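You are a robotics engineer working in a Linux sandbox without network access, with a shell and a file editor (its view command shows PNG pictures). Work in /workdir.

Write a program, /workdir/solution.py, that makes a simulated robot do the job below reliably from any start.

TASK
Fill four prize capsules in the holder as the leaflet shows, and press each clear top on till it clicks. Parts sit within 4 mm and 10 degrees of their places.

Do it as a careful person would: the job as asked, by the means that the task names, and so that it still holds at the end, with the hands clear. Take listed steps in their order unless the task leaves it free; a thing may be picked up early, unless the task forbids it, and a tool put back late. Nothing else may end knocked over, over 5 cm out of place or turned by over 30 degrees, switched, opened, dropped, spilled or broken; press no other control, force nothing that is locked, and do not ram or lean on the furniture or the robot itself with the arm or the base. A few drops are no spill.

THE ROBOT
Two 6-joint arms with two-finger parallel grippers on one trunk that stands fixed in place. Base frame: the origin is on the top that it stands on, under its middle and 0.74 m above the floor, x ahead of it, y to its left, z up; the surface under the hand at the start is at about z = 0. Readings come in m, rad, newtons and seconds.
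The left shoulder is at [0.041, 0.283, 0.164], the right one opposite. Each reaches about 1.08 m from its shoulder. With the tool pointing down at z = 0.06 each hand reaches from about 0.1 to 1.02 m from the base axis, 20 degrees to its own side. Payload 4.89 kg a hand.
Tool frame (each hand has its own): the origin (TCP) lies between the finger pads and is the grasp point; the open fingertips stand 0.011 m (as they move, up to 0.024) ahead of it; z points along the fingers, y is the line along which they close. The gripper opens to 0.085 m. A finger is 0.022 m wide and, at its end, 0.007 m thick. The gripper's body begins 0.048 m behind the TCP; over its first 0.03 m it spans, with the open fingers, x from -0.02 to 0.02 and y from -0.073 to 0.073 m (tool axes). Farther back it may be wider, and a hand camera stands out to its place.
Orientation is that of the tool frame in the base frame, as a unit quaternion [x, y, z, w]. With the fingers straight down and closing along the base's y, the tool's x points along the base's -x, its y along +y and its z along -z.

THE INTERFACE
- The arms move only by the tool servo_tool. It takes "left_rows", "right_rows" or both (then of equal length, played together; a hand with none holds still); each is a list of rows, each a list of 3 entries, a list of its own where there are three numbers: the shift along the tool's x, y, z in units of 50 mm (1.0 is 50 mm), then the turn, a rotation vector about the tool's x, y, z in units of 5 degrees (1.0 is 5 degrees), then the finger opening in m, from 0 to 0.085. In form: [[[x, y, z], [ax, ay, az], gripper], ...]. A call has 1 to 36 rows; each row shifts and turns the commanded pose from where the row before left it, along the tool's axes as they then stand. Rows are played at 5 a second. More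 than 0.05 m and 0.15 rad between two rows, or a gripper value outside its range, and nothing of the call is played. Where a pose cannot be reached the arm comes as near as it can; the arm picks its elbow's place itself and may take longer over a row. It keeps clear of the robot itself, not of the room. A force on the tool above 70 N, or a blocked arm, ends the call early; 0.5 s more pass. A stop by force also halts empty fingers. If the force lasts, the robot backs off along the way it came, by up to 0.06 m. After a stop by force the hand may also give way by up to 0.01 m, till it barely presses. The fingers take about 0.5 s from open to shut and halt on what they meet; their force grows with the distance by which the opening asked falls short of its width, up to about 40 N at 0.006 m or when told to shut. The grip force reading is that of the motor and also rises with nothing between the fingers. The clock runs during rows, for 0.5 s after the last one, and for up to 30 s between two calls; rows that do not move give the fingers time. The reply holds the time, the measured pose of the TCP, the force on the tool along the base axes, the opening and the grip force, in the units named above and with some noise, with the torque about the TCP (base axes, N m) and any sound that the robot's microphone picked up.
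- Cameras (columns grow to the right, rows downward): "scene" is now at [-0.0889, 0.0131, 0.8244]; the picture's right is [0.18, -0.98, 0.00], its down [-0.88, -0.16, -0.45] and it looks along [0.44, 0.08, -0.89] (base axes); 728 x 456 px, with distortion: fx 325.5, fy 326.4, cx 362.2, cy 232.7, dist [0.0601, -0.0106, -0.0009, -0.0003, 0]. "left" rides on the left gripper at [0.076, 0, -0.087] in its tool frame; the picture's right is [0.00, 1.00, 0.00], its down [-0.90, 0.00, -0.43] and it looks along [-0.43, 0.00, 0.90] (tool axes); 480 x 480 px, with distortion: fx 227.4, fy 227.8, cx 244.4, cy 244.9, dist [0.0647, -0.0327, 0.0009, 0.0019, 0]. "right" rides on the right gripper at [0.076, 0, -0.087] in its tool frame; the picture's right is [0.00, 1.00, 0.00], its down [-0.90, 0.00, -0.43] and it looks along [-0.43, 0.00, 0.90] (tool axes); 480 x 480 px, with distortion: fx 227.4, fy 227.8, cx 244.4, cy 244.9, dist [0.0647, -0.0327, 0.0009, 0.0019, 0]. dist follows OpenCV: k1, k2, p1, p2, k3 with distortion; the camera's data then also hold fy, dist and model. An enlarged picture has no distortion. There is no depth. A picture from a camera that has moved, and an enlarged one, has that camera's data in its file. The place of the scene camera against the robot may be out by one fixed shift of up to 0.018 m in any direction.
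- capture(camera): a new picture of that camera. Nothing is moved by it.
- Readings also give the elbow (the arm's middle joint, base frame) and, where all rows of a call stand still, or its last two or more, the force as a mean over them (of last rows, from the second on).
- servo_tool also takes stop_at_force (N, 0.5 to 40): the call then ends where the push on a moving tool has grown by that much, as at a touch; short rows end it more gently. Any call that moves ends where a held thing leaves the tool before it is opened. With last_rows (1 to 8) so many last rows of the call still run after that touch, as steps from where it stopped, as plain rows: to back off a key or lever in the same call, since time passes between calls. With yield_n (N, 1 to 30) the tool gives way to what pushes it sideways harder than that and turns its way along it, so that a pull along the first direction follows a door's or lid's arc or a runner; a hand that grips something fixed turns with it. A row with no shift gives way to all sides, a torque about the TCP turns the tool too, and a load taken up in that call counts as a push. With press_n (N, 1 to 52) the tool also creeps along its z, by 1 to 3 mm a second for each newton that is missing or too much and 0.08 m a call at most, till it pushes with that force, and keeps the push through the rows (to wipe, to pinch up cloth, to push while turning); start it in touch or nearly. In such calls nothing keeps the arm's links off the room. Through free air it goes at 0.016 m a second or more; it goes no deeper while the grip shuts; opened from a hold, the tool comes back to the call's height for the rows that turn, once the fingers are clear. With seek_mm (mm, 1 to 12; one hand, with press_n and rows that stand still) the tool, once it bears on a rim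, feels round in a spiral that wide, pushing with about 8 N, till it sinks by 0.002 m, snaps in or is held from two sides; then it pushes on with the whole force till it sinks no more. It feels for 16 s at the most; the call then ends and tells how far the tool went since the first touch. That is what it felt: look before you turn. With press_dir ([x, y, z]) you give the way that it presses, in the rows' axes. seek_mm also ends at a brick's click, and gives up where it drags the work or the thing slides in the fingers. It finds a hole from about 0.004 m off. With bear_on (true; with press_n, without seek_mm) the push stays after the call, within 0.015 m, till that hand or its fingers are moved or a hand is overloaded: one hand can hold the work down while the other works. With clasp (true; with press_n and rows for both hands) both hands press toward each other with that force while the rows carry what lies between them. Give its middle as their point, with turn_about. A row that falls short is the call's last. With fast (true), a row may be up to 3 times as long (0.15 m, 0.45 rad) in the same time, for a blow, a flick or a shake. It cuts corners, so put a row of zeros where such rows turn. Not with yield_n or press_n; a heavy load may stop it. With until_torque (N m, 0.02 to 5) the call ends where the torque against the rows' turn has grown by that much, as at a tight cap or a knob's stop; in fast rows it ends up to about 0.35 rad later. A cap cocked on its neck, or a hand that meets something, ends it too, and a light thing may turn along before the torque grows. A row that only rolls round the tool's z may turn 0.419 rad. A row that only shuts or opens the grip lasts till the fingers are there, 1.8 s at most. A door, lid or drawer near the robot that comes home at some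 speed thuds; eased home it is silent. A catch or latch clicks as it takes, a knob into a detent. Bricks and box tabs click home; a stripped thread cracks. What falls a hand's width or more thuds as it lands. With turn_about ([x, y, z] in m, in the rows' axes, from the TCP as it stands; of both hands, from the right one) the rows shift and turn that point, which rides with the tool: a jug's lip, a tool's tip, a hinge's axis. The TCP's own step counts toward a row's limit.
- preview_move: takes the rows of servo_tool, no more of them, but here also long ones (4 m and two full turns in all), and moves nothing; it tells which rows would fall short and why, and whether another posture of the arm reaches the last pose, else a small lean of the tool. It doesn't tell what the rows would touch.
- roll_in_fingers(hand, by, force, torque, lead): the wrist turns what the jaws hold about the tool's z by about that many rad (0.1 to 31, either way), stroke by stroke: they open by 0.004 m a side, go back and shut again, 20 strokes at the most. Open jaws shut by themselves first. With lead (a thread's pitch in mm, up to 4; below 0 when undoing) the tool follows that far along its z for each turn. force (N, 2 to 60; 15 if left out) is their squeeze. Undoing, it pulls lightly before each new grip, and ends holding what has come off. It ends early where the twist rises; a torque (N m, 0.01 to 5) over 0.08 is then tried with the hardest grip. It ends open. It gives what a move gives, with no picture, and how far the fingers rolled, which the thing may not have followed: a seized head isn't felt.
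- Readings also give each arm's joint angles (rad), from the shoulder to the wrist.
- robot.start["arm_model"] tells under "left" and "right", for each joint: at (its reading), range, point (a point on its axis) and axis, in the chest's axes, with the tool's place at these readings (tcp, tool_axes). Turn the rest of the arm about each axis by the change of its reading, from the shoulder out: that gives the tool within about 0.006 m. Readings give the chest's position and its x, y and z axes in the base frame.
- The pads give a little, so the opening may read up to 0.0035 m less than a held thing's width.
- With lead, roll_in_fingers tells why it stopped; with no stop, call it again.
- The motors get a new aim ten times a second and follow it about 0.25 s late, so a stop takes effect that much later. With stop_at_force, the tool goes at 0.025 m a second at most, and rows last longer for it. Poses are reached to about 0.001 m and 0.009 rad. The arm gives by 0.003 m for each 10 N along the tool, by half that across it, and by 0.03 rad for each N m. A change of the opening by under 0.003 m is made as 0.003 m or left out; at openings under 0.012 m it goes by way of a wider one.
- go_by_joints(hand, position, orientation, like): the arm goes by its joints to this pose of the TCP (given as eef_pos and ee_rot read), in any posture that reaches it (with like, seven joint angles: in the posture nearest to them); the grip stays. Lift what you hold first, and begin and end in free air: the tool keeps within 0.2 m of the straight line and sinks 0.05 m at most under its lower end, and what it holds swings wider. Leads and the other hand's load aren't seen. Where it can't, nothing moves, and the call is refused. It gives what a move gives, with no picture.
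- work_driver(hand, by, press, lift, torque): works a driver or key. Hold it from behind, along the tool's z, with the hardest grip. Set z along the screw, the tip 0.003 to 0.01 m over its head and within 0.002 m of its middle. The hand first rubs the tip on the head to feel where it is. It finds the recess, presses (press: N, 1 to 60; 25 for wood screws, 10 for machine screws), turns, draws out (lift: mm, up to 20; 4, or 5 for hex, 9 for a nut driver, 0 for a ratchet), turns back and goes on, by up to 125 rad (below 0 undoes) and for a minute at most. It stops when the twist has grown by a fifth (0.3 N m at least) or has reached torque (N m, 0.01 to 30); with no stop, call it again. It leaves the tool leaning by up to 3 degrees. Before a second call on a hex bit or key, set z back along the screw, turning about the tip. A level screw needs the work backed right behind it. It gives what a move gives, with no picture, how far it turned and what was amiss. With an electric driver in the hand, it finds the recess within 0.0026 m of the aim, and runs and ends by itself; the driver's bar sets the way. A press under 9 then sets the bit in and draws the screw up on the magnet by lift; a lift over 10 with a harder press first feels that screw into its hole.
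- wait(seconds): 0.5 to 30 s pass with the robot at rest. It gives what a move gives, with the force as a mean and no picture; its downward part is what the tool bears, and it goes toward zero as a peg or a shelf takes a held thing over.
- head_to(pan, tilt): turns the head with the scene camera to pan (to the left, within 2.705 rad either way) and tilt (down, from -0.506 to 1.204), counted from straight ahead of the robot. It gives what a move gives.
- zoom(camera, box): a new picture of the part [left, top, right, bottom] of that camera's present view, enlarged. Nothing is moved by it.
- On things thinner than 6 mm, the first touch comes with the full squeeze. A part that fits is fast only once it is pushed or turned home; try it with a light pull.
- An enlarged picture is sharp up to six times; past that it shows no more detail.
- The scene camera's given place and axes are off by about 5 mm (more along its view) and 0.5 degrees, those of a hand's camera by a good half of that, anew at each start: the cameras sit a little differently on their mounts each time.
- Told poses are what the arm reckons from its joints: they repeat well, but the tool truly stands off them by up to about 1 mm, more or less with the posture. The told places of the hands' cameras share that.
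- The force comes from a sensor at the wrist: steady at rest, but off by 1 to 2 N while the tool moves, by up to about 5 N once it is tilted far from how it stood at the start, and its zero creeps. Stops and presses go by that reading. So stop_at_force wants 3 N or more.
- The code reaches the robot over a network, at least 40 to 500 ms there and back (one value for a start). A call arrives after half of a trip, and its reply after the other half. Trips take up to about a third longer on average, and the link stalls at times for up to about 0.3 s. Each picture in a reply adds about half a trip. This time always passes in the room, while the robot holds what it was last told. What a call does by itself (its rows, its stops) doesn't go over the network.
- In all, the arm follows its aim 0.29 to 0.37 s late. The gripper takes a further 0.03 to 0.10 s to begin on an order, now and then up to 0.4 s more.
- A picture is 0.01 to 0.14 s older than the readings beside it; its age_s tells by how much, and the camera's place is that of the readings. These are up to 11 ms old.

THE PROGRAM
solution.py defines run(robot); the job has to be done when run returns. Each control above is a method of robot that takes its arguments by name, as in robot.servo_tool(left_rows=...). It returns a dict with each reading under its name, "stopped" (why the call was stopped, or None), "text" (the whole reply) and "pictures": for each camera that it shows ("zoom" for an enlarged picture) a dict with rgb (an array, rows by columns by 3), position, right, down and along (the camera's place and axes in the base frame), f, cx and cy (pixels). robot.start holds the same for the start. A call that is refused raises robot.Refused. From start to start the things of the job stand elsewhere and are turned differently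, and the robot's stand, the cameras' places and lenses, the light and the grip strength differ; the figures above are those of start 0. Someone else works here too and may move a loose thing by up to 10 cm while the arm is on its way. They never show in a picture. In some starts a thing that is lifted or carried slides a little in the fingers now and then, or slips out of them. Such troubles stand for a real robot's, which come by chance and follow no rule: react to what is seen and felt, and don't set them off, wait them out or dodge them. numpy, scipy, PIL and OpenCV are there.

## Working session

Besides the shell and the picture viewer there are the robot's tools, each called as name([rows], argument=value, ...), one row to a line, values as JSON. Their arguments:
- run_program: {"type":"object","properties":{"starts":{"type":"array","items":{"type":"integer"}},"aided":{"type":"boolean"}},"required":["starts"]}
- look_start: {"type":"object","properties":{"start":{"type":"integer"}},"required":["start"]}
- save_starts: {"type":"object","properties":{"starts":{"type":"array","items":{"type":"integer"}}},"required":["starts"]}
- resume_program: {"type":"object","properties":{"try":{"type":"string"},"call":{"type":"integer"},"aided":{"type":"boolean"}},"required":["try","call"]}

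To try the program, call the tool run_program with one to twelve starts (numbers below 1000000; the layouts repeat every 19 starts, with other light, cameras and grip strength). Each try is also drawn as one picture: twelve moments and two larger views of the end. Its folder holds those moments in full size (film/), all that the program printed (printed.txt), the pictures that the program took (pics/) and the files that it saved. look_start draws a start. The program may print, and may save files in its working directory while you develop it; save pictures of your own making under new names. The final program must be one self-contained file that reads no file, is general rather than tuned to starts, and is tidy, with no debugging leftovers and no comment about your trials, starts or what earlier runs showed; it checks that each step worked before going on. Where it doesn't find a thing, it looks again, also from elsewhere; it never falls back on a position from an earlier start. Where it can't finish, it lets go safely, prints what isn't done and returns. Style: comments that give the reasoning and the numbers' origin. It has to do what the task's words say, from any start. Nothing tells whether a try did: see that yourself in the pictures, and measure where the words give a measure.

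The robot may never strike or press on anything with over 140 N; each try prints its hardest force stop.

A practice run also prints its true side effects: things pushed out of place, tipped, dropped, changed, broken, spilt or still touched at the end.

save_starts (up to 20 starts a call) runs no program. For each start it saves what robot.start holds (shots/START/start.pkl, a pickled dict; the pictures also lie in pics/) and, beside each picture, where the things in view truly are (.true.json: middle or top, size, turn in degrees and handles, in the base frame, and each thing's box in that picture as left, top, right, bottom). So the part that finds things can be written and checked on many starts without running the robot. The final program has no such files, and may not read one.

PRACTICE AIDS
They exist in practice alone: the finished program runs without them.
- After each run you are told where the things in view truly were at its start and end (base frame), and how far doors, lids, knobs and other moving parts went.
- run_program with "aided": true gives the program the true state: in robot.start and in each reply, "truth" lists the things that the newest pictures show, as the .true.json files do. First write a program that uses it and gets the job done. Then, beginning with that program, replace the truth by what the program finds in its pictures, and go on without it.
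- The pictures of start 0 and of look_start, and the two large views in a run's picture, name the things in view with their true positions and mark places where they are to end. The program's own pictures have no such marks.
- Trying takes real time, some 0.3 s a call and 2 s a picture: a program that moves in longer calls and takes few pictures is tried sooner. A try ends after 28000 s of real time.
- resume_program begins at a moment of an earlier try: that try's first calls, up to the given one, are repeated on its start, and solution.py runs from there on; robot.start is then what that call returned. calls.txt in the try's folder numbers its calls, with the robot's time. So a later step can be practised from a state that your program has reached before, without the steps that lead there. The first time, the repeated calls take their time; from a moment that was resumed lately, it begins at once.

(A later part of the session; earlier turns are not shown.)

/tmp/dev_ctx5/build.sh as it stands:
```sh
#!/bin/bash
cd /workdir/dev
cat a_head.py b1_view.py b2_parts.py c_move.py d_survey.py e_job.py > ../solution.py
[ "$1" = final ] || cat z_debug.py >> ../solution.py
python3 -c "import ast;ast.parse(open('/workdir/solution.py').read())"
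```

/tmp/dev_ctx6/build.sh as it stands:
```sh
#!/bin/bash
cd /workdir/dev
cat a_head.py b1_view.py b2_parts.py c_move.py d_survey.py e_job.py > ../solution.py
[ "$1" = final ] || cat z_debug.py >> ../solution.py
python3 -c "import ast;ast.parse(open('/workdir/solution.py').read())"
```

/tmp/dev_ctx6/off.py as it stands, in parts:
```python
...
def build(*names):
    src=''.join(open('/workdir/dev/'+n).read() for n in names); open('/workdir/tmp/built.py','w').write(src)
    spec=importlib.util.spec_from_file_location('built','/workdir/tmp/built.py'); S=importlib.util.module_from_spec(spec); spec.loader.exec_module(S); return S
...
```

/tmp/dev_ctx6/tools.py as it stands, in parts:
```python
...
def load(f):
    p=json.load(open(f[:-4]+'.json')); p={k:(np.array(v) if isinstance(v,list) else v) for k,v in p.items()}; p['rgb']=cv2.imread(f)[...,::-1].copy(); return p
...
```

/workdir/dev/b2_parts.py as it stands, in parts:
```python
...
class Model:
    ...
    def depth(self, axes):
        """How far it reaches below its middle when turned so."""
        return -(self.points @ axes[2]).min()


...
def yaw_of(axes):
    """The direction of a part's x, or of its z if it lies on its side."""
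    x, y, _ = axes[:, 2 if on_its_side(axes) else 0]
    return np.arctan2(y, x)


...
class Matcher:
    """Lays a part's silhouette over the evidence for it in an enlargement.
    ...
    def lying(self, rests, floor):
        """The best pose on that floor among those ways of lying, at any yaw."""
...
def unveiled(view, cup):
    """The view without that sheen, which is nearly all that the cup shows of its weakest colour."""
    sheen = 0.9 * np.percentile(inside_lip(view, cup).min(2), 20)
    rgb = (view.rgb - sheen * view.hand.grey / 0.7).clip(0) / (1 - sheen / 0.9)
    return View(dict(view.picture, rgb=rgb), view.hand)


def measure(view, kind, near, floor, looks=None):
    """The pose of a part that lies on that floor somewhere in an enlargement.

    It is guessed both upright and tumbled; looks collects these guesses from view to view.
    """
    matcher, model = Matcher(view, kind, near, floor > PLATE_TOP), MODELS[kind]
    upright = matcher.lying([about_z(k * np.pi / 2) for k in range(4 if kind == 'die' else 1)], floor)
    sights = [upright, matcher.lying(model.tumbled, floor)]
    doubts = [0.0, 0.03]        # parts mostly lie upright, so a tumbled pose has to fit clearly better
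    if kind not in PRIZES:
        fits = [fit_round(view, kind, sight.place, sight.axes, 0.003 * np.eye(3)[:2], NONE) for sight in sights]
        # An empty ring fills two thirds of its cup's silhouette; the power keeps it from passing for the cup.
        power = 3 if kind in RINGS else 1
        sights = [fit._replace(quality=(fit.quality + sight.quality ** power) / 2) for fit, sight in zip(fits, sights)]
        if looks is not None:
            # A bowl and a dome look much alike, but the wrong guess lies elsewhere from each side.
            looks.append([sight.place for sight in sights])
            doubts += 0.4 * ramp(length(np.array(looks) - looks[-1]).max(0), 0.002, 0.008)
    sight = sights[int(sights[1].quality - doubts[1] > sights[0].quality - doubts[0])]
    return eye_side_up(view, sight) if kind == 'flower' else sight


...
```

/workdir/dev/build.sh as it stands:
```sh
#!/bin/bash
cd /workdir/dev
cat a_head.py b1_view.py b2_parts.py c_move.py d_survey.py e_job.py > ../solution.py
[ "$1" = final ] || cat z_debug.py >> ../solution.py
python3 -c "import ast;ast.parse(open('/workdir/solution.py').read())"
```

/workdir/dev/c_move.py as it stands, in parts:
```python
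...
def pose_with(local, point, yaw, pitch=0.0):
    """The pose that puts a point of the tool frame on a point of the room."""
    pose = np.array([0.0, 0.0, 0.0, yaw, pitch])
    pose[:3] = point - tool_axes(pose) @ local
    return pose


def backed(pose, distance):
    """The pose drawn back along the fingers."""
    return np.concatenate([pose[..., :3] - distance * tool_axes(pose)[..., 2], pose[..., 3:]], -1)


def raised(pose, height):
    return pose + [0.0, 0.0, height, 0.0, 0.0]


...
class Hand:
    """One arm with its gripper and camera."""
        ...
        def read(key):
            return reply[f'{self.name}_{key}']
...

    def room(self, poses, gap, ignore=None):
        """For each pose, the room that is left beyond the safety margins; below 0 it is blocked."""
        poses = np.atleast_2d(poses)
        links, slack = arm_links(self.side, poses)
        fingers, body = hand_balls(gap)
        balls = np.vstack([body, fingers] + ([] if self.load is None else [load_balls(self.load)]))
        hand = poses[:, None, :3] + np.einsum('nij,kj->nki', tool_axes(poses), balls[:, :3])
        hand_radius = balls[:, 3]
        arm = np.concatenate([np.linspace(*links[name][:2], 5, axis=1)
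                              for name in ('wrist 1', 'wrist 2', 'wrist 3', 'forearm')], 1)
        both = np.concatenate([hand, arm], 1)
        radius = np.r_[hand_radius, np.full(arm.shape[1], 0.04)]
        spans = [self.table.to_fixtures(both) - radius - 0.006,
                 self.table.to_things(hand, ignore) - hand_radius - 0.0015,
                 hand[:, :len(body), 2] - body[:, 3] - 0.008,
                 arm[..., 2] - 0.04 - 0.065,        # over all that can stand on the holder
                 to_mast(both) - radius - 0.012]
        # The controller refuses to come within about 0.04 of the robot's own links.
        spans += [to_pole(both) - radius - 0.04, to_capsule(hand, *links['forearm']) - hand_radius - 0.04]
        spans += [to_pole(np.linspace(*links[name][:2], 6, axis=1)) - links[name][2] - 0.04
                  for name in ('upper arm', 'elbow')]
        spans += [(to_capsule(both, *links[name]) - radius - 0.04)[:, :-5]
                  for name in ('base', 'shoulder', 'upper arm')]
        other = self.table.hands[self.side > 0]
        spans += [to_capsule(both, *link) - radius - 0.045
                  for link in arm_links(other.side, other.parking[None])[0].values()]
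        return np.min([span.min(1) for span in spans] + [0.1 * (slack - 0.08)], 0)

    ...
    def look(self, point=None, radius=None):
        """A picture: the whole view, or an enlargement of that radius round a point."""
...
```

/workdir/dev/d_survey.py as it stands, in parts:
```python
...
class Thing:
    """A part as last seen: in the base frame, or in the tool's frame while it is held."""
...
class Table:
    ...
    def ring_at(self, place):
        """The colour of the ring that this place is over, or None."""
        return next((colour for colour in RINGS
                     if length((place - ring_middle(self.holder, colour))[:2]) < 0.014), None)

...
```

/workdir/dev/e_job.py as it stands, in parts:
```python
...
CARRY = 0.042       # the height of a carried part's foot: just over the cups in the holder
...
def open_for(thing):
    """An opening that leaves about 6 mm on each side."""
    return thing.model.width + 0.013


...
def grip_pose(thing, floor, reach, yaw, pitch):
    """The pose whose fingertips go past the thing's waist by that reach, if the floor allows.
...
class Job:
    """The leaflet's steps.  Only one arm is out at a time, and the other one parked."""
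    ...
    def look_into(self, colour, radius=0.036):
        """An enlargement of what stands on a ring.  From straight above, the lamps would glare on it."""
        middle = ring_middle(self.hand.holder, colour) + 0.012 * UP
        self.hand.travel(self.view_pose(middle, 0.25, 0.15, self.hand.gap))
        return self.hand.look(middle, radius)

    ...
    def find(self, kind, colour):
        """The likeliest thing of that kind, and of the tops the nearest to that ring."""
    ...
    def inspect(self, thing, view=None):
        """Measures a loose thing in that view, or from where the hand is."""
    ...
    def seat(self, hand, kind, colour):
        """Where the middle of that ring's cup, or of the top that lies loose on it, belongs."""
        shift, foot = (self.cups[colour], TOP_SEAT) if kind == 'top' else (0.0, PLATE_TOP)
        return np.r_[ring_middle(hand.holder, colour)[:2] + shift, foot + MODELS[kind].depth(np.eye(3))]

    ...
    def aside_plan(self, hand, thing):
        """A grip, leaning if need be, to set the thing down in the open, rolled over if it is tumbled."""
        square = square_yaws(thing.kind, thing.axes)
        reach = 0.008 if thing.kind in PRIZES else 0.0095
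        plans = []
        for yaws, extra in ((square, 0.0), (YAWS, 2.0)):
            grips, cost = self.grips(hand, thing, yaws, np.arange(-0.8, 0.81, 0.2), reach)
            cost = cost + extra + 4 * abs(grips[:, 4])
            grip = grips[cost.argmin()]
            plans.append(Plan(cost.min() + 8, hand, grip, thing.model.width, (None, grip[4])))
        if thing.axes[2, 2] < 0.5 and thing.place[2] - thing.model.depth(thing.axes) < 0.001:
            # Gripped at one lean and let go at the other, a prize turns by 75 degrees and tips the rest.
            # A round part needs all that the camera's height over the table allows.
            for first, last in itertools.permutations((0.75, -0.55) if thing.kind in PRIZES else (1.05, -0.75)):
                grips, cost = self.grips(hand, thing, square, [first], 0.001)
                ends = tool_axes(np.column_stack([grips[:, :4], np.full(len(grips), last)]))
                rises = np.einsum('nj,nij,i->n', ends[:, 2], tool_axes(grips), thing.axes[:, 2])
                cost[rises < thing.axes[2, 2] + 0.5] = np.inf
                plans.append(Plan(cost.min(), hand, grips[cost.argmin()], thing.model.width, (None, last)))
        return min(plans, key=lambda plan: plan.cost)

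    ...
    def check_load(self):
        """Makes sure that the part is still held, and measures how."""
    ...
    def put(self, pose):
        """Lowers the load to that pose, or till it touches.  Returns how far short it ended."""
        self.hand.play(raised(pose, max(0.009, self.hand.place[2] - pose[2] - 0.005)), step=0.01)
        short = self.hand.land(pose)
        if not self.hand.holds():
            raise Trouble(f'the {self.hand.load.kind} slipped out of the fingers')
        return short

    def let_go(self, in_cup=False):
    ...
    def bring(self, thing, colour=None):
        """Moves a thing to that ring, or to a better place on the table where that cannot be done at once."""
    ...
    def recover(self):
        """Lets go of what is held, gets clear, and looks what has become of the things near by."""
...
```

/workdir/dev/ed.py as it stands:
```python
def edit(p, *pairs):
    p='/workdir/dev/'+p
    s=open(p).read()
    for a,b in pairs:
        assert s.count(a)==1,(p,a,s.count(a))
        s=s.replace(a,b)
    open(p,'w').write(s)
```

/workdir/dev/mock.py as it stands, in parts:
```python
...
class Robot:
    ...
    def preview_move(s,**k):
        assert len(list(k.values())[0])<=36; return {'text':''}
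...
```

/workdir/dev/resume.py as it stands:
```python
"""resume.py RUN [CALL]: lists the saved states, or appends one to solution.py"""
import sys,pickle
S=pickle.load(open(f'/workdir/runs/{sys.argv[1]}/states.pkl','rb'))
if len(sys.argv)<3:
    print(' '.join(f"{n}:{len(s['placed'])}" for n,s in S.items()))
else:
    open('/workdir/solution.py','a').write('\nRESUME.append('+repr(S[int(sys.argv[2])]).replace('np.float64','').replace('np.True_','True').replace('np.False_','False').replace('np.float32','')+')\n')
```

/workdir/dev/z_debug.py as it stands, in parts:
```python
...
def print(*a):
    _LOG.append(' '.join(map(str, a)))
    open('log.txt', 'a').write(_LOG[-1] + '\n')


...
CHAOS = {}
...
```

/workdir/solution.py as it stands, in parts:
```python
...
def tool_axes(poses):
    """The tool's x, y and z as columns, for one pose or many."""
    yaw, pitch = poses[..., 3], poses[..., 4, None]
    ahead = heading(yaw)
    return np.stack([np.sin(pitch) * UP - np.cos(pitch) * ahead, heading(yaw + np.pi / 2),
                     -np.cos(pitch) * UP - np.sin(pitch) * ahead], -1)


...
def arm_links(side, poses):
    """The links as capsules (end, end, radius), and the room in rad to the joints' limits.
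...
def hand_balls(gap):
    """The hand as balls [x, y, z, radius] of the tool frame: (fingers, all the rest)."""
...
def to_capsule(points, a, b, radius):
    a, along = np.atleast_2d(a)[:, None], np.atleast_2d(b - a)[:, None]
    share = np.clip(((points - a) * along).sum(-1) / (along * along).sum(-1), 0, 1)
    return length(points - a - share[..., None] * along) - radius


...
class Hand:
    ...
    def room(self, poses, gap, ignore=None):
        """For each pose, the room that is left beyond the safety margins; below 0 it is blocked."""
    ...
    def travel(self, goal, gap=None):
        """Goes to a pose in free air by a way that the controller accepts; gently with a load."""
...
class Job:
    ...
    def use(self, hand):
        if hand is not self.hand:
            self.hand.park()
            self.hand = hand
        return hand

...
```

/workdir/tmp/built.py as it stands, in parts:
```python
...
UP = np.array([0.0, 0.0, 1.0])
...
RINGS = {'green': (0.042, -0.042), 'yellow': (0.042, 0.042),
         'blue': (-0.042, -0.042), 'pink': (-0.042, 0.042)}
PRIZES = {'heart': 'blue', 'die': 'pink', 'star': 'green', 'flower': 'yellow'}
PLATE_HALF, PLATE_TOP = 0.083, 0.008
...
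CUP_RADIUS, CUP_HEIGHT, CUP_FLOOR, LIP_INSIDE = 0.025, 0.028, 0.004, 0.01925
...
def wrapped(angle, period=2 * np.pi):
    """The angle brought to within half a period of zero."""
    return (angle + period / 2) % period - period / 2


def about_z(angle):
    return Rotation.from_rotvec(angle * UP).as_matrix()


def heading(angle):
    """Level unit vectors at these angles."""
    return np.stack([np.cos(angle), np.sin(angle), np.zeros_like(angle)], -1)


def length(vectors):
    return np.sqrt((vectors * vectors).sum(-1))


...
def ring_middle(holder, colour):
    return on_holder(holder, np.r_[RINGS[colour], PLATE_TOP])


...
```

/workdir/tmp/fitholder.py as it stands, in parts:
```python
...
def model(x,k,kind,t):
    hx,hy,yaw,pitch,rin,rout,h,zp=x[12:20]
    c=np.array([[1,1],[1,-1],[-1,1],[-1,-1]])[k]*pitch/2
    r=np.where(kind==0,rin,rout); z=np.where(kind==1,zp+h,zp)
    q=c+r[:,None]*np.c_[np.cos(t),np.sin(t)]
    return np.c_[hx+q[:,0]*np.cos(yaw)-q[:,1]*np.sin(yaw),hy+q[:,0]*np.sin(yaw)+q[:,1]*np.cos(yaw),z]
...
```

```bash
cd /workdir; python3 tmp/s1.py 050 | awk '!s[substr($0,8)]++' | cut -c1-190
```

```text
== 050_start104 [500 766s] end h203 s0.7 q.90  2 | d247 s0.3 q.90  1 | s281 s0.6 q.75  2 | f325 s0.3 q.74  1
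   0 [0 0s] VERDICT h 0.0 3, d 2.4 -1, s 1.0 1, f 1.0 0
== 050_start111 [900 1076s] end 
   60 Trying again: the green is not where it was seen.
   165 Trying again: the green is not where it was seen.
   258 Trying again: there is no way to grip the top.
   899 CAP
   0 [0 0s] VERDICT blue:heart?, blue:cup?, blue:top?, pink:dice?, pink:cup?, pink:top?, green:star?, green:cup?, green:top?, yellow:flower?, yellow:cup?, 
== 050_start112 [535 900s] end h229 s0.6 q.91  1 | d312 s0.5 q.91  1 | s348 s0.8 q.90  1 | f379 s0.4 q.82  1
   145 Trying again: the pink slipped out of the fingers.
   196 Trying again: the fingers missed the heart.
   253 Trying again: the part slipped out of the fingers.
   0 [0 0s] VERDICT h 0.0 0, d 2.4 0, s 2.0 0, f 1.3 1
== 050_start113 [900 1143s] end h169 s0.1 q.92  2
   195 Trying again: there is no way to grip the die.
   0 [0 0s] VERDICT h 0.0 -2, blue:top?, pink:dice?, pink:top?, green:star?, green:top?, yellow:flower?, yellow:top?
== 050_start114 [447 826s] end h163 s0.5 q.85  2 | d212 s0.2 q.85  1 | s249 s0.5 q.86  1 | f302 s0.7 q.80  1
   0 [0 0s] VERDICT h 0.0 1, d 1.4 0, s 0.1 -1, f 1.0 0
== 050_start115 [454 719s] end h164 s0.7 q.90  3 | d222 s0.6 q.88  1 | s258 s0.7 q.91  1 | f289 s0.4 q.78  4
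   0 [0 0s] VERDICT h 0.0 -1, d 1.7 0, s 1.3 0, f 1.0 0
== 050_start116 [497 867s] end h196 s0.5 q.91  2 | d253 s0.8 q.90  1 | s293 s0.8 q.89  1 | f336 s0.3 q.71  2
   310 Trying again: the flower is not where it was seen.
   0 [0 0s] VERDICT h 1.0 2, d 1.4 -1, s 3.5 0, f 1.3 -1, BAD green star 3.5 yaw 0 tilt 0
== 050_start117 [419 704s] end h177 s0.3 q.90  1 | d211 s0.6 q.87  1 | s244 s0.7 q.90  1 | f296 s0.6 q.71  1
   0 [0 0s] VERDICT h 0.0 -2, d 1.7 -1, s 0.1 0, f 1.9 -2
== 050_start118 [441 646s] end h210 s0.7 q.92  1 | d246 s0.9 q.89  1 | s277 s0.2 q.91  2 | f318 s0.6 q.72  1
   0 [0 0s] VERDICT h 1.4 0, d 1.4 0, s 1.0 1, f 2.0 1
== 050_start120 [476 724s] end h191 s0.9 q.91  2 | d235 s0.6 q.89  1 | s274 s0.7 q.90  1 | f329 s0.6 q.81  2
   0 [0 0s] VERDICT h 0.0 2, d 1.4 0, s 0.1 1, f 0.1 0
```

```bash
cd /workdir; head -16 runs/050_start111/log.txt | cut -c1-330; echo; grep -n -B6 -A6 -m1 "no way to grip the die" runs/050_start113/log.txt | cut -c1-260; echo; grep -E "star|veil|press_n|held top|put short" runs/050_start116/log.txt | grep -v note | awk -F'[][ ]' '$2>280 && $2<440' | cut -c1-160
```

```text
[40 55s] cal right 4 [0.2906, -0.1003, 0.0025] [1.1, 2.2, -9.3, 1.1, 1.5, -0.4] 0.99
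[54 77s] cal left 4 [0.2906, -0.101, -0.0032] [3.1, 1.9, 4.4, -1.5, -0.4, 1.6] 0.94
[54 77s] note 8 top(0.36,-0.47)1.2 top(0.40,-0.13)1.1 top(0.26,-0.21)1.1 top(0.12,-0.27)1.1 green(0.10,0.00)1.0 heart(0.37,-0.22)1.0 die(0.30,0.03)1.0 blue(0.42,0.06)1.0 star(0.21,-0.49)1.0 yellow(0.20,0.14)0.8 flower(0.30,0.22)0.8 pink(0.30,0.29)0.8 top(0.07,-0.03)0.5 top(0.03,0.33)0.4
[57 89s]  lie green l [0.107, 0.002, 0.014] q 0.55 err [0.8, -1.6, 0.0] tilt 0/0
[60 92s]  lie green l [0.107, 0.003, 0.014] q 0.41 err [0.8, -1.4, 0.0] tilt 0/0
Trying again: the green is not where it was seen.
[60 92s] RECOVER [0.121, 0.027, 0.055, 1.047, 0.4] 
[64 96s] note 1 top(0.36,-0.47)1.2 top(0.40,-0.13)1.1 top(0.26,-0.21)1.1 top(0.12,-0.27)1.1 heart(0.37,-0.22)1.0 die(0.30,0.03)1.0 blue(0.42,0.06)1.0 star(0.21,-0.49)1.0 yellow(0.20,0.14)0.8 flower(0.30,0.22)0.8 pink(0.30,0.29)0.8 top(0.07,-0.03)0.5 top(0.03,0.33)0.4 green(0.11,0.01)1.0
[67 100s]  lie green l [0.107, 0.003, 0.014] q 0.43 err [0.8, -1.4, 0.0] tilt 0/0
Trying again: the green is not where it was seen.
[67 100s] RECOVER [0.128, 0.021, 0.077, 0.698, 0.4] 
[70 102s] note 1 top(0.36,-0.47)1.2 top(0.40,-0.13)1.1 top(0.26,-0.21)1.1 top(0.12,-0.27)1.1 heart(0.37,-0.22)1.0 die(0.30,0.03)1.0 blue(0.42,0.06)1.0 star(0.21,-0.49)1.0 yellow(0.20,0.14)0.8 flower(0.30,0.22)0.8 pink(0.30,0.29)0.8 top(0.07,-0.03)0.5 top(0.03,0.33)0.4 green(0.11,0.01)0.9
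[96 129s] note 8 top(0.36,-0.47)1.2 top(0.40,-0.13)1.2 top(0.26,-0.21)1.1 top(0.12,-0.27)1.1 green(0.10,0.00)1.0 heart(0.37,-0.22)1.0 blue(0.42,0.06)1.0 star(0.21,-0.49)1.0 die(0.30,0.03)1.0 yellow(0.20,0.14)0.9 flower(0.30,0.22)0.8 pink(0.30,0.29)0.8 top(0.07,0.03)0.5 top(0.07,-0.03)0.5 top(0.01,0.34)0.4
[96 129s] rummage green
[99 140s]  lie green r [0.319, -0.158, 0.022] q 0.00 err [-94.7, -220.2, 8.0] tilt 0/0
[102 142s]  lie green r [0.341, -0.163, 0.022] q 0.05 err [-72.6, -225.4, 8.0] tilt 0/0

37-[179 274s]  cup blue True err [-1.2, 0.8, 0.0] tilt 0/0
38-[179 274s]  lie heart r [0.244, 0.007, 0.019] q 0.91 err [-1.5, 0.2, -0.0] yaw 3 tilt 0/0
39-[179 274s]  nudge [-2.9, -0.9] -1
40-[189 285s]  cup blue True err [-1.1, 0.8, 0.0] tilt 0/0
41-[189 285s]  lie heart r [0.247, 0.009, 0.019] q 0.91 err [-0.5, 0.6, -0.0] yaw 1 tilt 0/0
42-[195 301s]  lie die l [0.104, 0.322, 0.009] q 0.79 err [-0.5, 0.6, -0.0] yaw 1 tilt 0/0
43:Trying again: there is no way to grip the die.
44-[195 301s] RECOVER [0.114, 0.281, 0.069, 1.92, -0.6] 
45-[199 311s] note 1 top(0.15,-0.22)1.0 top(0.23,-0.07)1.0 top(0.27,-0.35)1.0 top(0.41,-0.11)0.9 star(0.36,-0.31)0.9 flower(0.29,0.35)0.8 die(-0.09,0.00)0.4 die(0.10,0.32)1.0
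46-Trying again: there is no way to grip the die.
47-[199 311s] RECOVER [0.161, 0.268, 0.168, -0.698, 0.2] 
48-[202 313s] note 1 top(0.15,-0.22)1.0 top(0.23,-0.07)1.0 top(0.27,-0.35)1.0 top(0.41,-0.11)0.9 star(0.36,-0.31)0.9 flower(0.29,0.35)0.8 die(-0.09,0.00)0.4 die(0.10,0.32)1.0
49-[228 338s] note 8 top(0.15,-0.22)1.0 top(0.27,-0.35)1.0 top(0.23,-0.07)1.0 star(0.36,-0.31)1.0 top(0.41,-0.10)0.9 die(0.10,0.32)0.9 flower(0.29,0.35)0.7

[282 488s]  held star q 0.78 moved [-0.5, -0.6, -1.0] err [-1.3, 0.2, 1.7] yaw 6 tilt 33/32 | exp err [-1.0, 1.2, 1.2] yaw 6 tilt 31/32 gap 0.0161 20.1
[287 498s]  put short 0.8 [0.6, 0.1, 0.4] [0.234, -0.047, 0.058, -1.257, 0.55]
[293 507s]  lie star r [0.232, -0.04, 0.019] q 0.89 err [-0.3, -0.1, -0.0] yaw 0 tilt 0/0
[305 524s]  lie star r [0.233, -0.043, 0.019] q 0.88 err [-0.0, -0.8, -0.0] yaw -1 tilt 0/0
[330 576s]  put short 0.3 [0.1, 0.1, 0.2] [0.236, 0.042, 0.058, -3.144, -0.55]
[374 651s]  held top q 0.97 moved [0.9, -0.6, -0.9] err [0.1, -0.5, 1.4] tilt 0/0 | exp err [1.2, -0.5, 0.5] tilt 0/0 gap 0.0509 20.6
[377 657s]  held top q 0.95 moved [0.1, 0.0, -0.0] err [-0.6, -1.0, 0.6] tilt 1/0 | exp err [-0.6, -1.1, 0.6] tilt 1/0 gap 0.0509 20.6
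[380 663s]  put short 0.5 [0.3, 0.4, -0.1] [0.234, 0.04, 0.054, -0.524, 0.0]
[385 669s]  veil True [0.11 0.23 0.39]
[390 677s]   servo {'press_n': 15}  [0.2319, 0.0412, 0.0812] [-1.1, -0.3, 15.0]
[391 680s]   servo {'press_n': 30}  [0.2319, 0.0419, 0.08] [-5.5, -4.2, 30.9]
[401 697s]  held top q 0.97 moved [0.6, -0.7, -0.6] err [-0.9, -0.4, 0.7] tilt 0/0 | exp err [0.0, -0.1, 0.1] tilt 0/0 gap 0.0504 21.0
[404 701s]  held top q 0.93 moved [0.2, 0.2, -0.3] err [-0.8, -0.6, 0.7] tilt 1/0 | exp err [-0.8, -0.8, 0.4] tilt 0/0 gap 0.0504 20.4
[407 706s]  put short 0.2 [-0.1, -0.2, 0.1] [0.233, -0.043, 0.054, -0.524, 0.0]
[412 712s]  veil True [0.07 0.13 0.2 ]
[412 712s]  under star q 0.78 off 3.0 turn -1 err [-0.2, -0.1, -0.0] yaw -0 tilt 0/0
[417 721s]   servo {'press_n': 15}  [0.2329, -0.0421, 0.0812] [-2.1, -0.8, 16.3]
[418 723s]   servo {'press_n': 30}  [0.2328, -0.0421, 0.08] [-5.9, -2.6, 30.7]
[434 752s]  held top q 0.85 moved [0.4, 0.5, -0.1] err [0.0, -1.1, 0.6] tilt 1/0 | exp err [0.5, -0.7, 0.4] tilt 0/0 gap 0.0504 20.4
[439 762s]  put short 0.2 [-0.1, 0.1, 0.1] [0.111, -0.157, 0.025, 1.571, 0.4]
```

```bash
cd /workdir; python3 tmp/ov.py 3 050_start111:57,60,67; cat > tmp/t22.py <<'EOF'
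# true shift of each prize between its last open look and the look under the top
import sys,glob,re,pickle,numpy as np
K={'heart':'blue','die':'pink','star':'green','flower':'yellow'}
out=[]
for pat in sys.argv[1:]:
  for run in sorted(glob.glob(f'/workdir/runs/{pat}_*')):
    R=pickle.load(open(run+'/rec.pkl','rb')); L=open(run+'/log.txt').read().splitlines()
    for kind in K:
        tr=[(n,tag,args[0],[a for a in truth if kind.replace('die','dice') in a['name']]) for tag,n,_,_,_,_,_,args,truth in R]
        tr=[(n,tag,k,np.array(t[0]['centre']),t[0]['yaw']) for n,tag,k,t in tr if t]
        last=[x for x in tr if x[1]=='lie' and x[2]==kind and x[3][2]>0.018]
        u=[i for i,l in enumerate(L) if f'under {kind}' in l]
        if not last or not u: continue
        held=[l for l in L[:u[0]] if 'held top' in l][-1]; put=[l for l in L[:u[0]] if 'put short' in l][-1]
        off=float(re.search(r'off (\S+)',L[u[0]]).group(1))
        nud=[l for l in L[:u[0]] if f'lie {kind}' in l][-1]
        n=int(L[u[0]].split()[0][1:])
        after=[x for x in tr if x[0]>n]
        d=np.linalg.norm(after[0][3]-last[-1][3])*1e3 if after else -1
        out.append((off,round(d,1),run[-3:],kind,re.search(r'err (\[.*?\])',held).group(1),re.search(r'short (\S+ \[.*?\])',put).group(1)))
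for o in sorted(out)[::-1][:12]: print(*o)
print(len(out),np.percentile([o[0] for o in out],[50,90]))
EOF
python3 tmp/t22.py 050
```

```text
3.0 2.8 116 star [-0.8, -0.6, 0.7] 0.2 [-0.1, -0.2, 0.1]
2.1 2.2 112 die [0.7, -0.5, 0.5] 0.8 [0.3, 0.3, 0.7]
2.1 1.4 104 die [-1.0, -0.6, 0.6] 0.8 [0.6, -0.4, -0.4]
1.9 1.0 112 flower [0.0, -1.3, 0.6] 0.4 [-0.4, -0.0, 0.1]
1.7 1.4 117 flower [2.1, -0.4, 0.5] 0.4 [0.3, -0.2, 0.1]
1.7 1.0 104 flower [-0.7, -0.7, 0.4] 0.8 [-0.5, -0.2, 0.6]
1.3 1.0 118 flower [-0.8, 0.8, 0.6] 0.3 [-0.2, -0.0, 0.1]
1.3 -1 118 heart [-1.2, 0.8, 0.4] 0.3 [-0.1, -0.3, -0.1]
1.2 1.0 118 star [-1.3, 0.5, 0.7] 0.6 [-0.5, 0.2, 0.1]
1.1 2.2 115 die [-0.0, 0.6, 0.5] 0.4 [0.2, 0.3, 0.2]
1.1 1.0 115 flower [0.2, 0.8, 0.4] 0.3 [0.0, 0.3, -0.1]
1.1 0.0 115 star [0.2, 0.2, -0.3] 0.1 [0.0, -0.1, -0.1]
32 [0.75 1.88]
```

View /workdir/tmp/a.png

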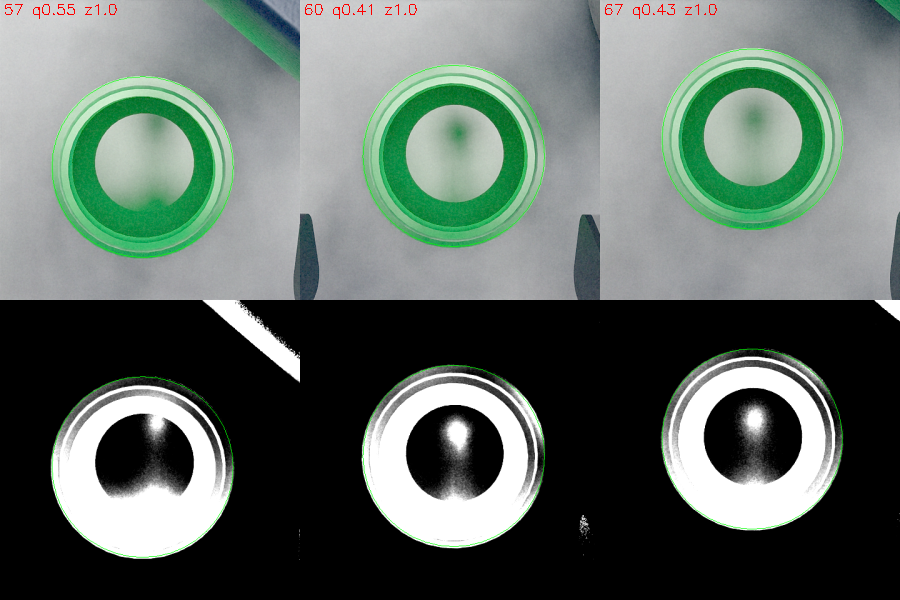

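```bash
cd /workdir; cat dev/mock.py | head -50; grep -l "" runs/*start18/log.txt runs/*start37/log.txt 2>/dev/null; ls shots | tr '\n' ' ' | head -c 300; python3 - <<'EOF'
import json,glob
for s in (18,):
    for f in glob.glob(f'/workdir/shots/{s}/pics/*.true.json'):
        t=json.load(open(f)); t=t['things'] if isinstance(t,dict) else t
        print(f[-20:],[(a['name'],a['centre']) for a in t if 'dice' in a['name']])
EOF
grep -E "^\[[0-9]+ .*note" runs/050_start113/log.txt | head -1 | cut -c1-400
```

```text
import sys; sys.path.insert(0,'/workdir/dev')
from off import *
from scipy.spatial.transform import Rotation as Ro
S=build('a_head.py','b1_view.py','b2_parts.py','c_move.py','d_survey.py','e_job.py')
L=pickle.load(open('/workdir/tmp/layouts.pkl','rb')); H=pickle.load(open('/workdir/tmp/holders.pkl','rb'))
class Robot:
    class Refused(Exception): pass
    def __init__(s,k):
        s.start=pickle.load(open(f'/workdir/shots/{k}/start.pkl','rb')); s.r=dict(s.start); s.n=0; s.t=0; s.log=[]
        s.holder=H[k]; s.parts=[]; cols=list(S.RINGS); s.held=None
        for a in L[k]:
            n=a['name']; y=np.radians(a['yaw']+90)
            if n=='leaflet': s.leaflet=np.r_[np.array(a['centre'][:2])-.0965*S.heading(y)[:2],y]
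            elif 'capsule' in n or 'prize' in n:
                kind=cols.pop() if 'cup' in n else 'top' if 'top' in n else 'die' if 'dice' in n else n.split()[0]
                s.parts.append([kind,np.r_[a['centre'][:2],S.MODELS[kind].depth(np.eye(3))],S.about_z(y)])
    def preview_move(s,**k):
        assert len(list(k.values())[0])<=36; return {'text':''}
    def servo_tool(s,left_rows=None,right_rows=None,**k):
        n='left' if left_rows else 'right'; p=np.array(s.r[n+'_eef_pos']); R=Ro.from_quat(s.r[n+'_ee_rot']).as_matrix(); j=list(s.r[n+'_joint angles']); s.n+=1
        for sh,tu,g in left_rows or right_rows:
            assert np.linalg.norm(sh)<=1 and np.radians(5*np.linalg.norm(tu))<=.15 and 0<=g<=.085
            p=p+R@np.array(sh)*.05; R2=R@Ro.from_rotvec(np.radians(5)*np.array(tu)).as_matrix(); s.t+=.2
            j[6]+=(1 if n=='left' else -1)*S.wrapped(np.arctan2(-R2[0,1],R2[1,1])-np.arctan2(-R[0,1],R[1,1])); R=R2
        s.t+=.8; gap=g; sq=0
        if g==0 and any(a[0]=='top' and np.linalg.norm(a[1][:2]-p[:2])<.01 for a in s.parts): p[2]=max(p[2],.058+S.fingertip(0))
        if s.held is None and 0.005<g<.0485 and g<s.r[n+'_finger_gap']:
            for a in s.parts:
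                if np.linalg.norm(a[1]-p-R[:,2]*.02)<.022 and g<S.MODELS[a[0]].width: s.held=(a,(a[1]-p)@R,R.T@a[2],g+.004)
        if s.held:
            a,lp,lr,w=s.held; a[1]=p+R@lp; a[2]=R@lr
            if g<w: gap=w; sq=17
            else:
                s.held=None; i=abs(a[2][2]).argmax(); a[2]=Ro.align_vectors([S.UP],[a[2][:,i]*np.sign(a[2][2,i])])[0].as_matrix()@a[2]
                a[1][2]=JOB.table.floor_under(a[0],a[1])+S.MODELS[a[0]].depth(a[2])
        s.r.update({n+'_eef_pos':p,n+'_ee_rot':Ro.from_matrix(R).as_quat(),n+'_finger_gap':gap,n+'_grip_force':sq,n+'_joint angles':j,'stopped':None,'text':'heard: snap' if k.get('press_n',0)>20 else ''})
        return dict(s.r)
    def capture(s,camera): return dict(s.r,text='',pictures={camera:s.start['pictures'][camera]})
    def zoom(s,camera,box): return dict(s.r,text='',pictures={'zoom':s.start['pictures'][camera]})
class Chart:
    def __init__(s,*a): pass
    def holder(s): return RB.holder
    def leaflet(s,h): return RB.leaflet
S.Chart=Chart
def note(s,views): s.loose=[S.Thing(a[0],a[1].copy(),1.) for a in RB.parts if s.ring_at(a[1]) not in s.built]
S.Table.note=note
S.fit_holder=lambda v,h:(h,np.zeros(6),1.)
def near(kind,p): return min((a for a in RB.parts if a[0]==kind),key=lambda a:np.linalg.norm(a[1]-p))
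S.measure=lambda v,k,n,f,l=None:S.Sight(near(k,n)[1].copy(),near(k,n)[2].copy(),1.)
S.measure_held=lambda v,k,p,a,t:S.measure(v,k,p,0)
runs/028_start18/log.txt
0 1 10 11 12 13 14 15 16 17 18 2 3 4 5 6 7 8 9 /000_scene.true.json []
/000_right.true.json []
s/000_left.true.json []
[55 80s] note 8 top(0.15,-0.22)1.0 top(0.23,-0.07)1.0 green(0.46,0.37)1.0 top(0.27,-0.35)1.0 yellow(0.42,0.06)1.0 heart(0.12,-0.08)1.0 top(0.41,-0.11)0.9 star(0.36,-0.31)0.9 pink(0.14,0.02)0.9 blue(0.36,0.17)0.9 die(0.10,0.32)0.9 flower(0.29,0.35)0.8 die(-0.09,0.00)0.4
```

```bash
cd /workdir; sed -n 50,80p dev/mock.py; grep -E "die|aside" runs/028_start18/log.txt | cut -c1-140 | head -8; cat > tmp/t23.py <<'EOF'
import sys; sys.path.insert(0,'/workdir/dev')
from off import *
S=build('a_head.py','b1_view.py','b2_parts.py','c_move.py','d_survey.py','e_job.py')
L=pickle.load(open('/workdir/tmp/layouts.pkl','rb')); H=pickle.load(open('/workdir/tmp/holders.pkl','rb'))
for k in range(19):
    o=[]
    for a in L[k]:
        if 'capsule' in a['name'] or 'prize' in a['name']:
            x,y=a['centre'][:2]; d=np.hypot(x-.06,abs(y)-.42); m=np.hypot(x,y)
            if d<0.17 or m<0.115: o.append(f"{a['name'].replace('capsule ','')[:5]}({x:.3f},{y:.3f}) b{d:.3f} m{m:.3f}")
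    print(k,len([a for a in L[k] if 'capsule' in a['name'] or 'prize' in a['name']]),*o)
EOF
python3 tmp/t23.py
```

```text
S.measure_held=lambda v,k,p,a,t:S.measure(v,k,p,0)
S.loop_side=lambda *a:0.
S.Job.cup_stands=lambda s,v,c:s.cups.update({c:np.zeros(2)}) or True
S.veiled=lambda *a:True
i0=S.Job.__init__
def init(s,r):
    global JOB; JOB=s; i0(s,r)
S.Job.__init__=init
p0=S.Job.pick
def pick(s,t,g,w): RB.log.append(f'{t.kind}:{s.hand.name[0]}'+(f'{g[4]:+.2f}' if abs(g[4])>.01 else '')); p0(s,t,g,w)
S.Job.pick=pick
si=S.Job.set_in
def set_in(s,c,y,l):
    t=s.hand.load; r=si(s,c,y,l)
    if t.kind in S.PRIZES:
        RB.log.append(f'[{np.degrees(y):.0f} {"+-"[int(l<0)]} miss{np.degrees(S.wrapped(S.yaw_of(t.axes)-RB.holder[2])):.0f}]')
        a=near(t.kind,t.place); a[1][:2]=S.ring_middle(RB.holder,c)[:2]; a[2]=S.about_z(RB.holder[2]); t.axes=a[2].copy()
    return r
S.Job.set_in=set_in
def go(k,tweak=None):
    global RB; RB=Robot(k); t0=time.time()
    if tweak: tweak(RB)
    S.run(RB); print(k,RB.n,round(RB.t),round(time.time()-t0),' '.join(RB.log),flush=True)
if __name__=='__main__':
    for k in map(int,sys.argv[1:]): go(k)
[54 90s] note 8 top(0.23,-0.07)1.1 top(0.27,-0.35)1.1 top(0.41,-0.10)1.0 green(0.46,0.37)1.0 top(0.15,-0.22)1.0 yellow(0.42,0.06)1.0 heart(0
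[181 310s]  lie die l [0.104, 0.321, 0.009] q 0.75 err [0.1, 0.4, 0.0] yaw 1 tilt 0/0
[181 310s] pick die left [0.109, 0.307, 0.027, 1.92, -0.8]
[187 322s]  held die q 0.73 moved [-0.5, -0.3, 0.5] err [-0.5, 1.3, -0.1] yaw 1 tilt 1/0 | exp err [-0.5, 0.5, -0.1] yaw 1 tilt 0/0 gap 0.02
[187 322s]  aside -0.8
[197 342s]  lie die l [0.195, 0.199, 0.009] q 0.88 err [0.8, 1.5, 0.0] yaw 0 tilt 0/0
[200 345s]  lie die l [0.195, 0.198, 0.009] q 0.86 err [0.8, 1.4, 0.0] yaw 0 tilt 0/0
[200 345s] pick die left [0.205, 0.205, 0.037, 0.543, 0.0]
0 12
1 12
2 12 dice (0.053,-0.076) b0.344 m0.093
3 12 flowe(0.229,0.415) b0.169 m0.474 top(0.014,-0.111) b0.312 m0.112
4 12
5 12
6 10
7 11
8 12 top(0.096,-0.003) b0.419 m0.096 top(0.185,-0.408) b0.126 m0.448
9 12 cup(0.096,0.054) b0.368 m0.110 top(0.172,-0.351) b0.132 m0.391
10 12
11 11
12 12
13 12 cup(0.218,0.439) b0.159 m0.490 cup(0.133,0.280) b0.158 m0.310
14 11 cup(0.142,0.292) b0.152 m0.325
15 12 cup(0.052,0.100) b0.320 m0.113
16 11 cup(0.106,0.004) b0.419 m0.106 top(0.116,-0.273) b0.157 m0.297
17 11 top(0.092,-0.019) b0.402 m0.094
18 11
```

```bash
cd /workdir; cat > tmp/t24.py <<'EOF'
import sys; sys.path.insert(0,'/workdir/dev')
from mock import *
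import mock, inspect, textwrap
mock.RB=RB=Robot(18); job=S.Job(RB); T=job.table; T.holder=RB.holder; T.leaflet=RB.leaflet
src=textwrap.dedent(inspect.getsource(S.Hand.room)).replace("return np.min([span.min(1) for span in spans] + [0.1 * (slack - 0.08)], 0)","return np.array([span.min(1) for span in spans] + [0.1 * (slack - 0.08)])").replace('def room','def parts')
exec(src,S.__dict__)
names='fix things floor armz mast pole forearm pole-up pole-el base shoulder upper'.split()+['o'+n for n in 'base sh up el fo w1 w2 w3'.split()]+['slack']
die=S.Thing('die',np.array([0.104,0.321,0.009]),1); die.axes=S.about_z(np.radians(-29)); T.loose=[die]
for h in T.hands:
    res=[]
    for yaw in S.YAWS:
        for pitch in np.arange(-1.1,1.11,0.1):
            g=S.grip_pose(die,0,0.008,yaw,pitch)
            P=S.parts(h,np.array([g,S.backed(g,0.05)]),S.open_for(die),die).min(1)
            o=np.argsort(P)[:3]
            res.append((P.min(),round(np.degrees(yaw)),round(pitch,1),[(names[i],round(P[i]*1e3)) for i in o]))
    res.sort(key=lambda r:-r[0])
    print(h.name)
    for r in res[:12]: print(' ',*r[1:])
EOF
python3 tmp/t24.py
```

```text
left
  110 -0.7 [('base', 0), ('armz', 7), ('slack', 12)]
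  110 -0.6 [('base', 0), ('slack', 7), ('shoulder', 8)]
  120 -0.7 [('base', 0), ('armz', 7), ('slack', 12)]
  120 -0.6 [('base', -1), ('shoulder', 4), ('slack', 7)]
  110 -0.8 [('armz', -1), ('base', 1), ('floor', 5)]
  120 -0.8 [('armz', -1), ('base', 0), ('floor', 5)]
  -70 0.8 [('armz', -1), ('base', 1), ('shoulder', 1)]
  -80 0.8 [('base', -3), ('armz', -1), ('shoulder', 5)]
  100 -0.8 [('base', -3), ('armz', -1), ('floor', 5)]
  100 -0.7 [('base', -3), ('armz', 7), ('slack', 11)]
  100 -0.6 [('base', -3), ('slack', 6), ('shoulder', 11)]
  -60 0.8 [('shoulder', -3), ('armz', -1), ('base', 0)]
right
  100 -0.8 [('obase', -8), ('mast', -5), ('osh', -4)]
  110 -0.8 [('osh', -10), ('obase', -4), ('armz', -1)]
  100 -0.9 [('armz', -11), ('mast', -11), ('floor', -9)]
  110 -0.9 [('armz', -11), ('floor', -9), ('obase', -4)]
  120 -0.9 [('armz', -11), ('osh', -9), ('floor', -9)]
  90 -0.7 [('obase', -11), ('osh', -9), ('pole', -1)]
  100 -0.7 [('osh', -13), ('obase', -8), ('oup', -3)]
  120 -0.8 [('osh', -17), ('oup', -8), ('obase', -5)]
  80 -0.6 [('osh', -18), ('obase', -14), ('pole', -8)]
  110 -0.7 [('osh', -18), ('oup', -11), ('obase', -5)]
  130 -0.9 [('osh', -19), ('armz', -11), ('oup', -9)]
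  90 -0.8 [('mast', -19), ('obase', -11), ('pole', -11)]
```

```bash
cd /workdir/dev; python3 resume.py 050_start113 | cut -c1-200; ./build.sh; python3 resume.py 050_start113 188; cat >> ../solution.py <<'EOF'

import inspect as _inspect, textwrap as _tw
def _parts(self, poses, gap):
    links, slack = arm_links(self.side, poses)
    fingers, body = hand_balls(gap)
    balls = np.vstack([body, fingers])
    hand = poses[:, None, :3] + np.einsum('nij,kj->nki', tool_axes(poses), balls[:, :3])
    d = to_capsule(hand, *links['base']) - balls[:, 3]
    return d[:, :len(body)].min(), d[:, len(body):].min()
def work(self):
    hand = self.use(self.table.hands[0])
    hand.travel(np.array([0.114, 0.281, 0.069, 1.92, -0.6]), gap=0.031)
    die = Thing('die', np.array([0.104, 0.321, 0.009]), 1)
    for shift in (0, 0.005, 0.01, 0.015, 0.02, 0.03):
        die.place = np.array([0.104, 0.321, 0.009]) + shift * np.array([-0.406, 0.914, 0])
        for yaw, pitch in ((1.92, -0.7), (1.92, -0.6), (1.6, -0.6), (2.3, -0.6), (1.92, -0.4)):
            g = grip_pose(die, 0, 0.008, yaw, pitch)
            rows = [row for row, _ in hand.rows([backed(g, 0.05), g], 0.3, 0.6)]
            text = self.robot._r.preview_move(left_rows=rows)['text']
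            print(shift, yaw, pitch, np.round(np.array(_parts(hand, g[None], 0.031)) * 1e3), round(hand.room(g, 0.031, self.table.loose[0])[0] * 1e3), 'SHORT ' + text[-160:].replace('\n', ' ') if 'fall short' in text and shift < 0.012 and yaw < 1.7 else 'SHORT' if 'fall short' in text else 'ok')
Job.work = work
EOF
```

```text
54:0 72:0 74:1 96:1 98:2 118:2 120:3 138:3 140:4 166:4 188:5 198:5 201:5 296:5 391:5 486:5 581:5 676:5 771:5 866:5
```

resume_program(try="050_start113", call=188, aided=true)

```text
start 113: the program ran to its end; ended at 314 s after 39 calls; force stops 0; side effects: none; picture: runs/051_start113/film.png
truly, at the start (base frame, m): capsule cup middle [0.144, 0.022, 0.014], turned -95.0 degrees; capsule cup middle [0.361, 0.165, 0.014], turned 156.0 degrees; heart prize middle [0.119, -0.076, 0.008], turned -27.0 degrees; capsule cup middle [0.423, 0.059, 0.014], turned -163.0 degrees; flower prize middle [0.293, 0.351, 0.008], turned -129.0 degrees; capsule cup middle [0.46, 0.361, 0.014], turned -99.0 degrees; star prize middle [0.357, -0.303, 0.008], turned 60.0 degrees; capsule top middle [0.274, -0.355, 0.014], turned 43.0 degrees; capsule top middle [0.151, -0.215, 0.014], turned -135.0 degrees; capsule top middle [0.405, -0.107, 0.014], turned -137.0 degrees; capsule top middle [0.226, -0.069, 0.014], turned 16.0 degrees; leaflet middle [0.581, 0.053, 0.133], turned -91.0 degrees; twine reel middle [0.62, -0.43, 0.03], turned -100.0 degrees; twine reel middle [0.62, 0.53, 0.03], turned 180.0 degrees
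truly, at the end (base frame, m): capsule cup middle [0.248, 0.091, 0.022], turned -95.0 degrees; dice prize middle [0.104, 0.321, 0.009], turned -119.0 degrees; capsule cup middle [0.248, 0.008, 0.022], turned 155.0 degrees; heart prize middle [0.248, 0.008, 0.02], turned -92.0 degrees; capsule cup middle [0.332, 0.092, 0.022], turned -163.0 degrees; flower prize middle [0.293, 0.351, 0.008], turned -129.0 degrees; capsule cup middle [0.332, 0.008, 0.022], turned -100.0 degrees; star prize middle [0.357, -0.303, 0.008], turned 60.0 degrees; capsule top middle [0.274, -0.355, 0.014], turned 43.0 degrees; capsule top middle [0.151, -0.215, 0.014], turned -135.0 degrees; capsule top middle [0.405, -0.107, 0.014], turned -137.0 degrees; capsule top middle [0.226, -0.069, 0.014], turned 16.0 degrees; case cover middle [0.392, 0.738, 0.058], turned -90.0 degrees; drip board middle [0.251, 0.76, 0.003], turned -90.0 degrees; twine reel middle [0.61, 0.64, 0.03], turned -140.0 degrees; twine reel middle [0.62, 0.53, 0.03], turned 180.0 degrees
```

```bash
cd /workdir; cut -c1-230 runs/051_start113/log.txt | head -40
```

```text
0 1.92 -0.7 [65. 40.] -4 ok
0 1.92 -0.6 [62. 40.] -4 ok
0 1.6 -0.6 [51. 34.] -6 ok
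0 2.3 -0.6 [54. 36.] -4 ok
0 1.92 -0.4 [37. 38.] -22 SHORT
0.005 1.92 -0.7 [60. 35.] -5 ok
0.005 1.92 -0.6 [57. 35.] -5 ok
0.005 1.6 -0.6 [47. 29.] -11 ok
0.005 2.3 -0.6 [49. 31.] -9 SHORT
0.005 1.92 -0.4 [32. 33.] -27 SHORT
0.01 1.92 -0.7 [55. 31.] -9 ok
0.01 1.92 -0.6 [52. 30.] -10 ok
0.01 1.6 -0.6 [42. 24.] -16 ok
0.01 2.3 -0.6 [45. 26.] -14 SHORT
0.01 1.92 -0.4 [27. 28.] -32 SHORT
0.015 1.92 -0.7 [50. 26.] -14 SHORT
0.015 1.92 -0.6 [47. 26.] -14 SHORT
0.015 1.6 -0.6 [37. 19.] -21 SHORT
0.015 2.3 -0.6 [40. 21.] -19 SHORT
0.015 1.92 -0.4 [22. 23.] -37 SHORT
0.02 1.92 -0.7 [46. 21.] -19 SHORT
0.02 1.92 -0.6 [42. 21.] -19 SHORT
0.02 1.6 -0.6 [33. 14.] -26 SHORT
0.02 2.3 -0.6 [35. 16.] -24 SHORT
0.02 1.92 -0.4 [17. 18.] -42 SHORT
0.03 1.92 -0.7 [36. 11.] -29 SHORT
0.03 1.92 -0.6 [32. 11.] -29 SHORT
0.03 1.6 -0.6 [23.  5.] -35 SHORT
0.03 2.3 -0.6 [26.  6.] -34 SHORT
0.03 1.92 -0.4 [7. 9.] -52 SHORT
All four capsules are filled and closed.
[196 314s] end
[0 0s] VERDICT h 0.0 -2, blue:top?, pink:dice?, pink:top?, green:star?, green:top?, yellow:flower?, yellow:top?
```

```bash
cd /workdir/dev; cat > /tmp/e1.py <<'EOF'
from ed import edit
edit('c_move.py',
("""        # The controller refuses to come within about 0.04 of the robot's own links.
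""","""        # The controller keeps about 0.04 from the robot's own links, and the fingers 0.03 from the arm's foot.
"""),
("""        spans += [(to_capsule(both, *links[name]) - radius - 0.04)[:, :-5]
                  for name in ('base', 'shoulder', 'upper arm')]
""","""        margin = np.repeat([0.04, 0.03, 0.04], [len(body), len(balls) - len(body), arm.shape[1]])
        spans += [(to_capsule(both, *links[name]) - radius - margin)[:, :-5]
                  for name in ('base', 'shoulder', 'upper arm')]
"""))
edit('e_job.py',("np.arange(-0.8, 0.81, 0.2)","np.arange(-8, 9) / 10"))
edit('b2_parts.py',("power = 3 if kind in RINGS else 1","power = 3 if kind in RINGS and floor > 0 else 1"))
EOF
PYTHONPATH=. python3 /tmp/e1.py; cat > x_jolt.py <<'EOF'

SHORT = [0.001, np.zeros(3)]
def set_in(self, colour, yaw, lean):
    hand, thing = self.hand, self.hand.load
    def end():
        return pose_with(thing.place, self.seat(hand, thing.kind, colour) + SHORT[0] * UP + SHORT[1], yaw)
    pose = end()
    axes = tool_axes(pose)
    foot = pose[2] + axes[2] @ thing.place - thing.model.depth(axes @ thing.axes)
    hand.travel(raised(pose, CARRY - foot))
    self.check_load()
    self.put(end())
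    self.let_go()
    return True
Job.set_in = set_in
def work(self):
    table = self.table
    rng = np.random.default_rng(1)
    for kind in KINDS:
        colour = PRIZES[kind]
        prize = table.placed[kind, colour]
        def see(veil):
            if not spot:
                self.look_into(colour); spot.append((self.hand, self.hand.pose))
            self.use(spot[0][0]).travel(spot[0][1])
            view = self.hand.look(ring_middle(self.hand.holder, colour) + 0.012 * UP, 0.036)
            cup = self.seat(self.hand, colour, colour)
            s = Matcher(unveiled(view, cup) if veil else view, kind, prize.place, True).lying([prize.axes], PLATE_TOP + CUP_FLOOR)
            return np.r_[(s.place - cup)[:2] * 1e3, np.degrees(wrapped(yaw_of(s.axes), prize.model.period))]
        spot = []
        self.use(table.hands[1])
        last = see(False)
        for short in SHORTS:
            try:
                SHORT[:] = short, 0.001 * heading(rng.uniform(0, 6.3))
                top = self.find('top', colour)
                while table.ring_at(top.place) != colour:
                    self.bring(top, colour)
                    top = self.find('top', colour)
                a = see(True)
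                self.bring(top)
                b = see(False)
                print('JOLT', kind, short * 1e3, 'on', np.round(a - last, 1), 'off', np.round(b - a, 1), 'both', np.round(length((b - last)[:2]), 1), 'at', np.round(b, 1))
                last = b
            except Trouble as t:
                print('T', t); self.recover()
Job.work = work
CHAOS['cap'] = 3000
KINDS = ['star', 'die']
SHORTS = [0.001, 0.0025, 0.004, -0.001] * 3
EOF
./build.sh; python3 resume.py 050_start116 | cut -c1-300
```

```text
54:0 72:0 74:1 92:1 94:2 111:2 128:2 130:3 151:3 153:4 175:4 193:4 215:5 232:5 250:5 266:6 290:6 304:7 312:7 333:7 355:8 382:8 392:9 409:9 419:10 441:10 458:10 467:11 484:11 493:12
```

```bash
cd /workdir/dev; cat x_jolt.py >> ../solution.py; python3 resume.py 050_start116 355
```

```text
(no output)
```

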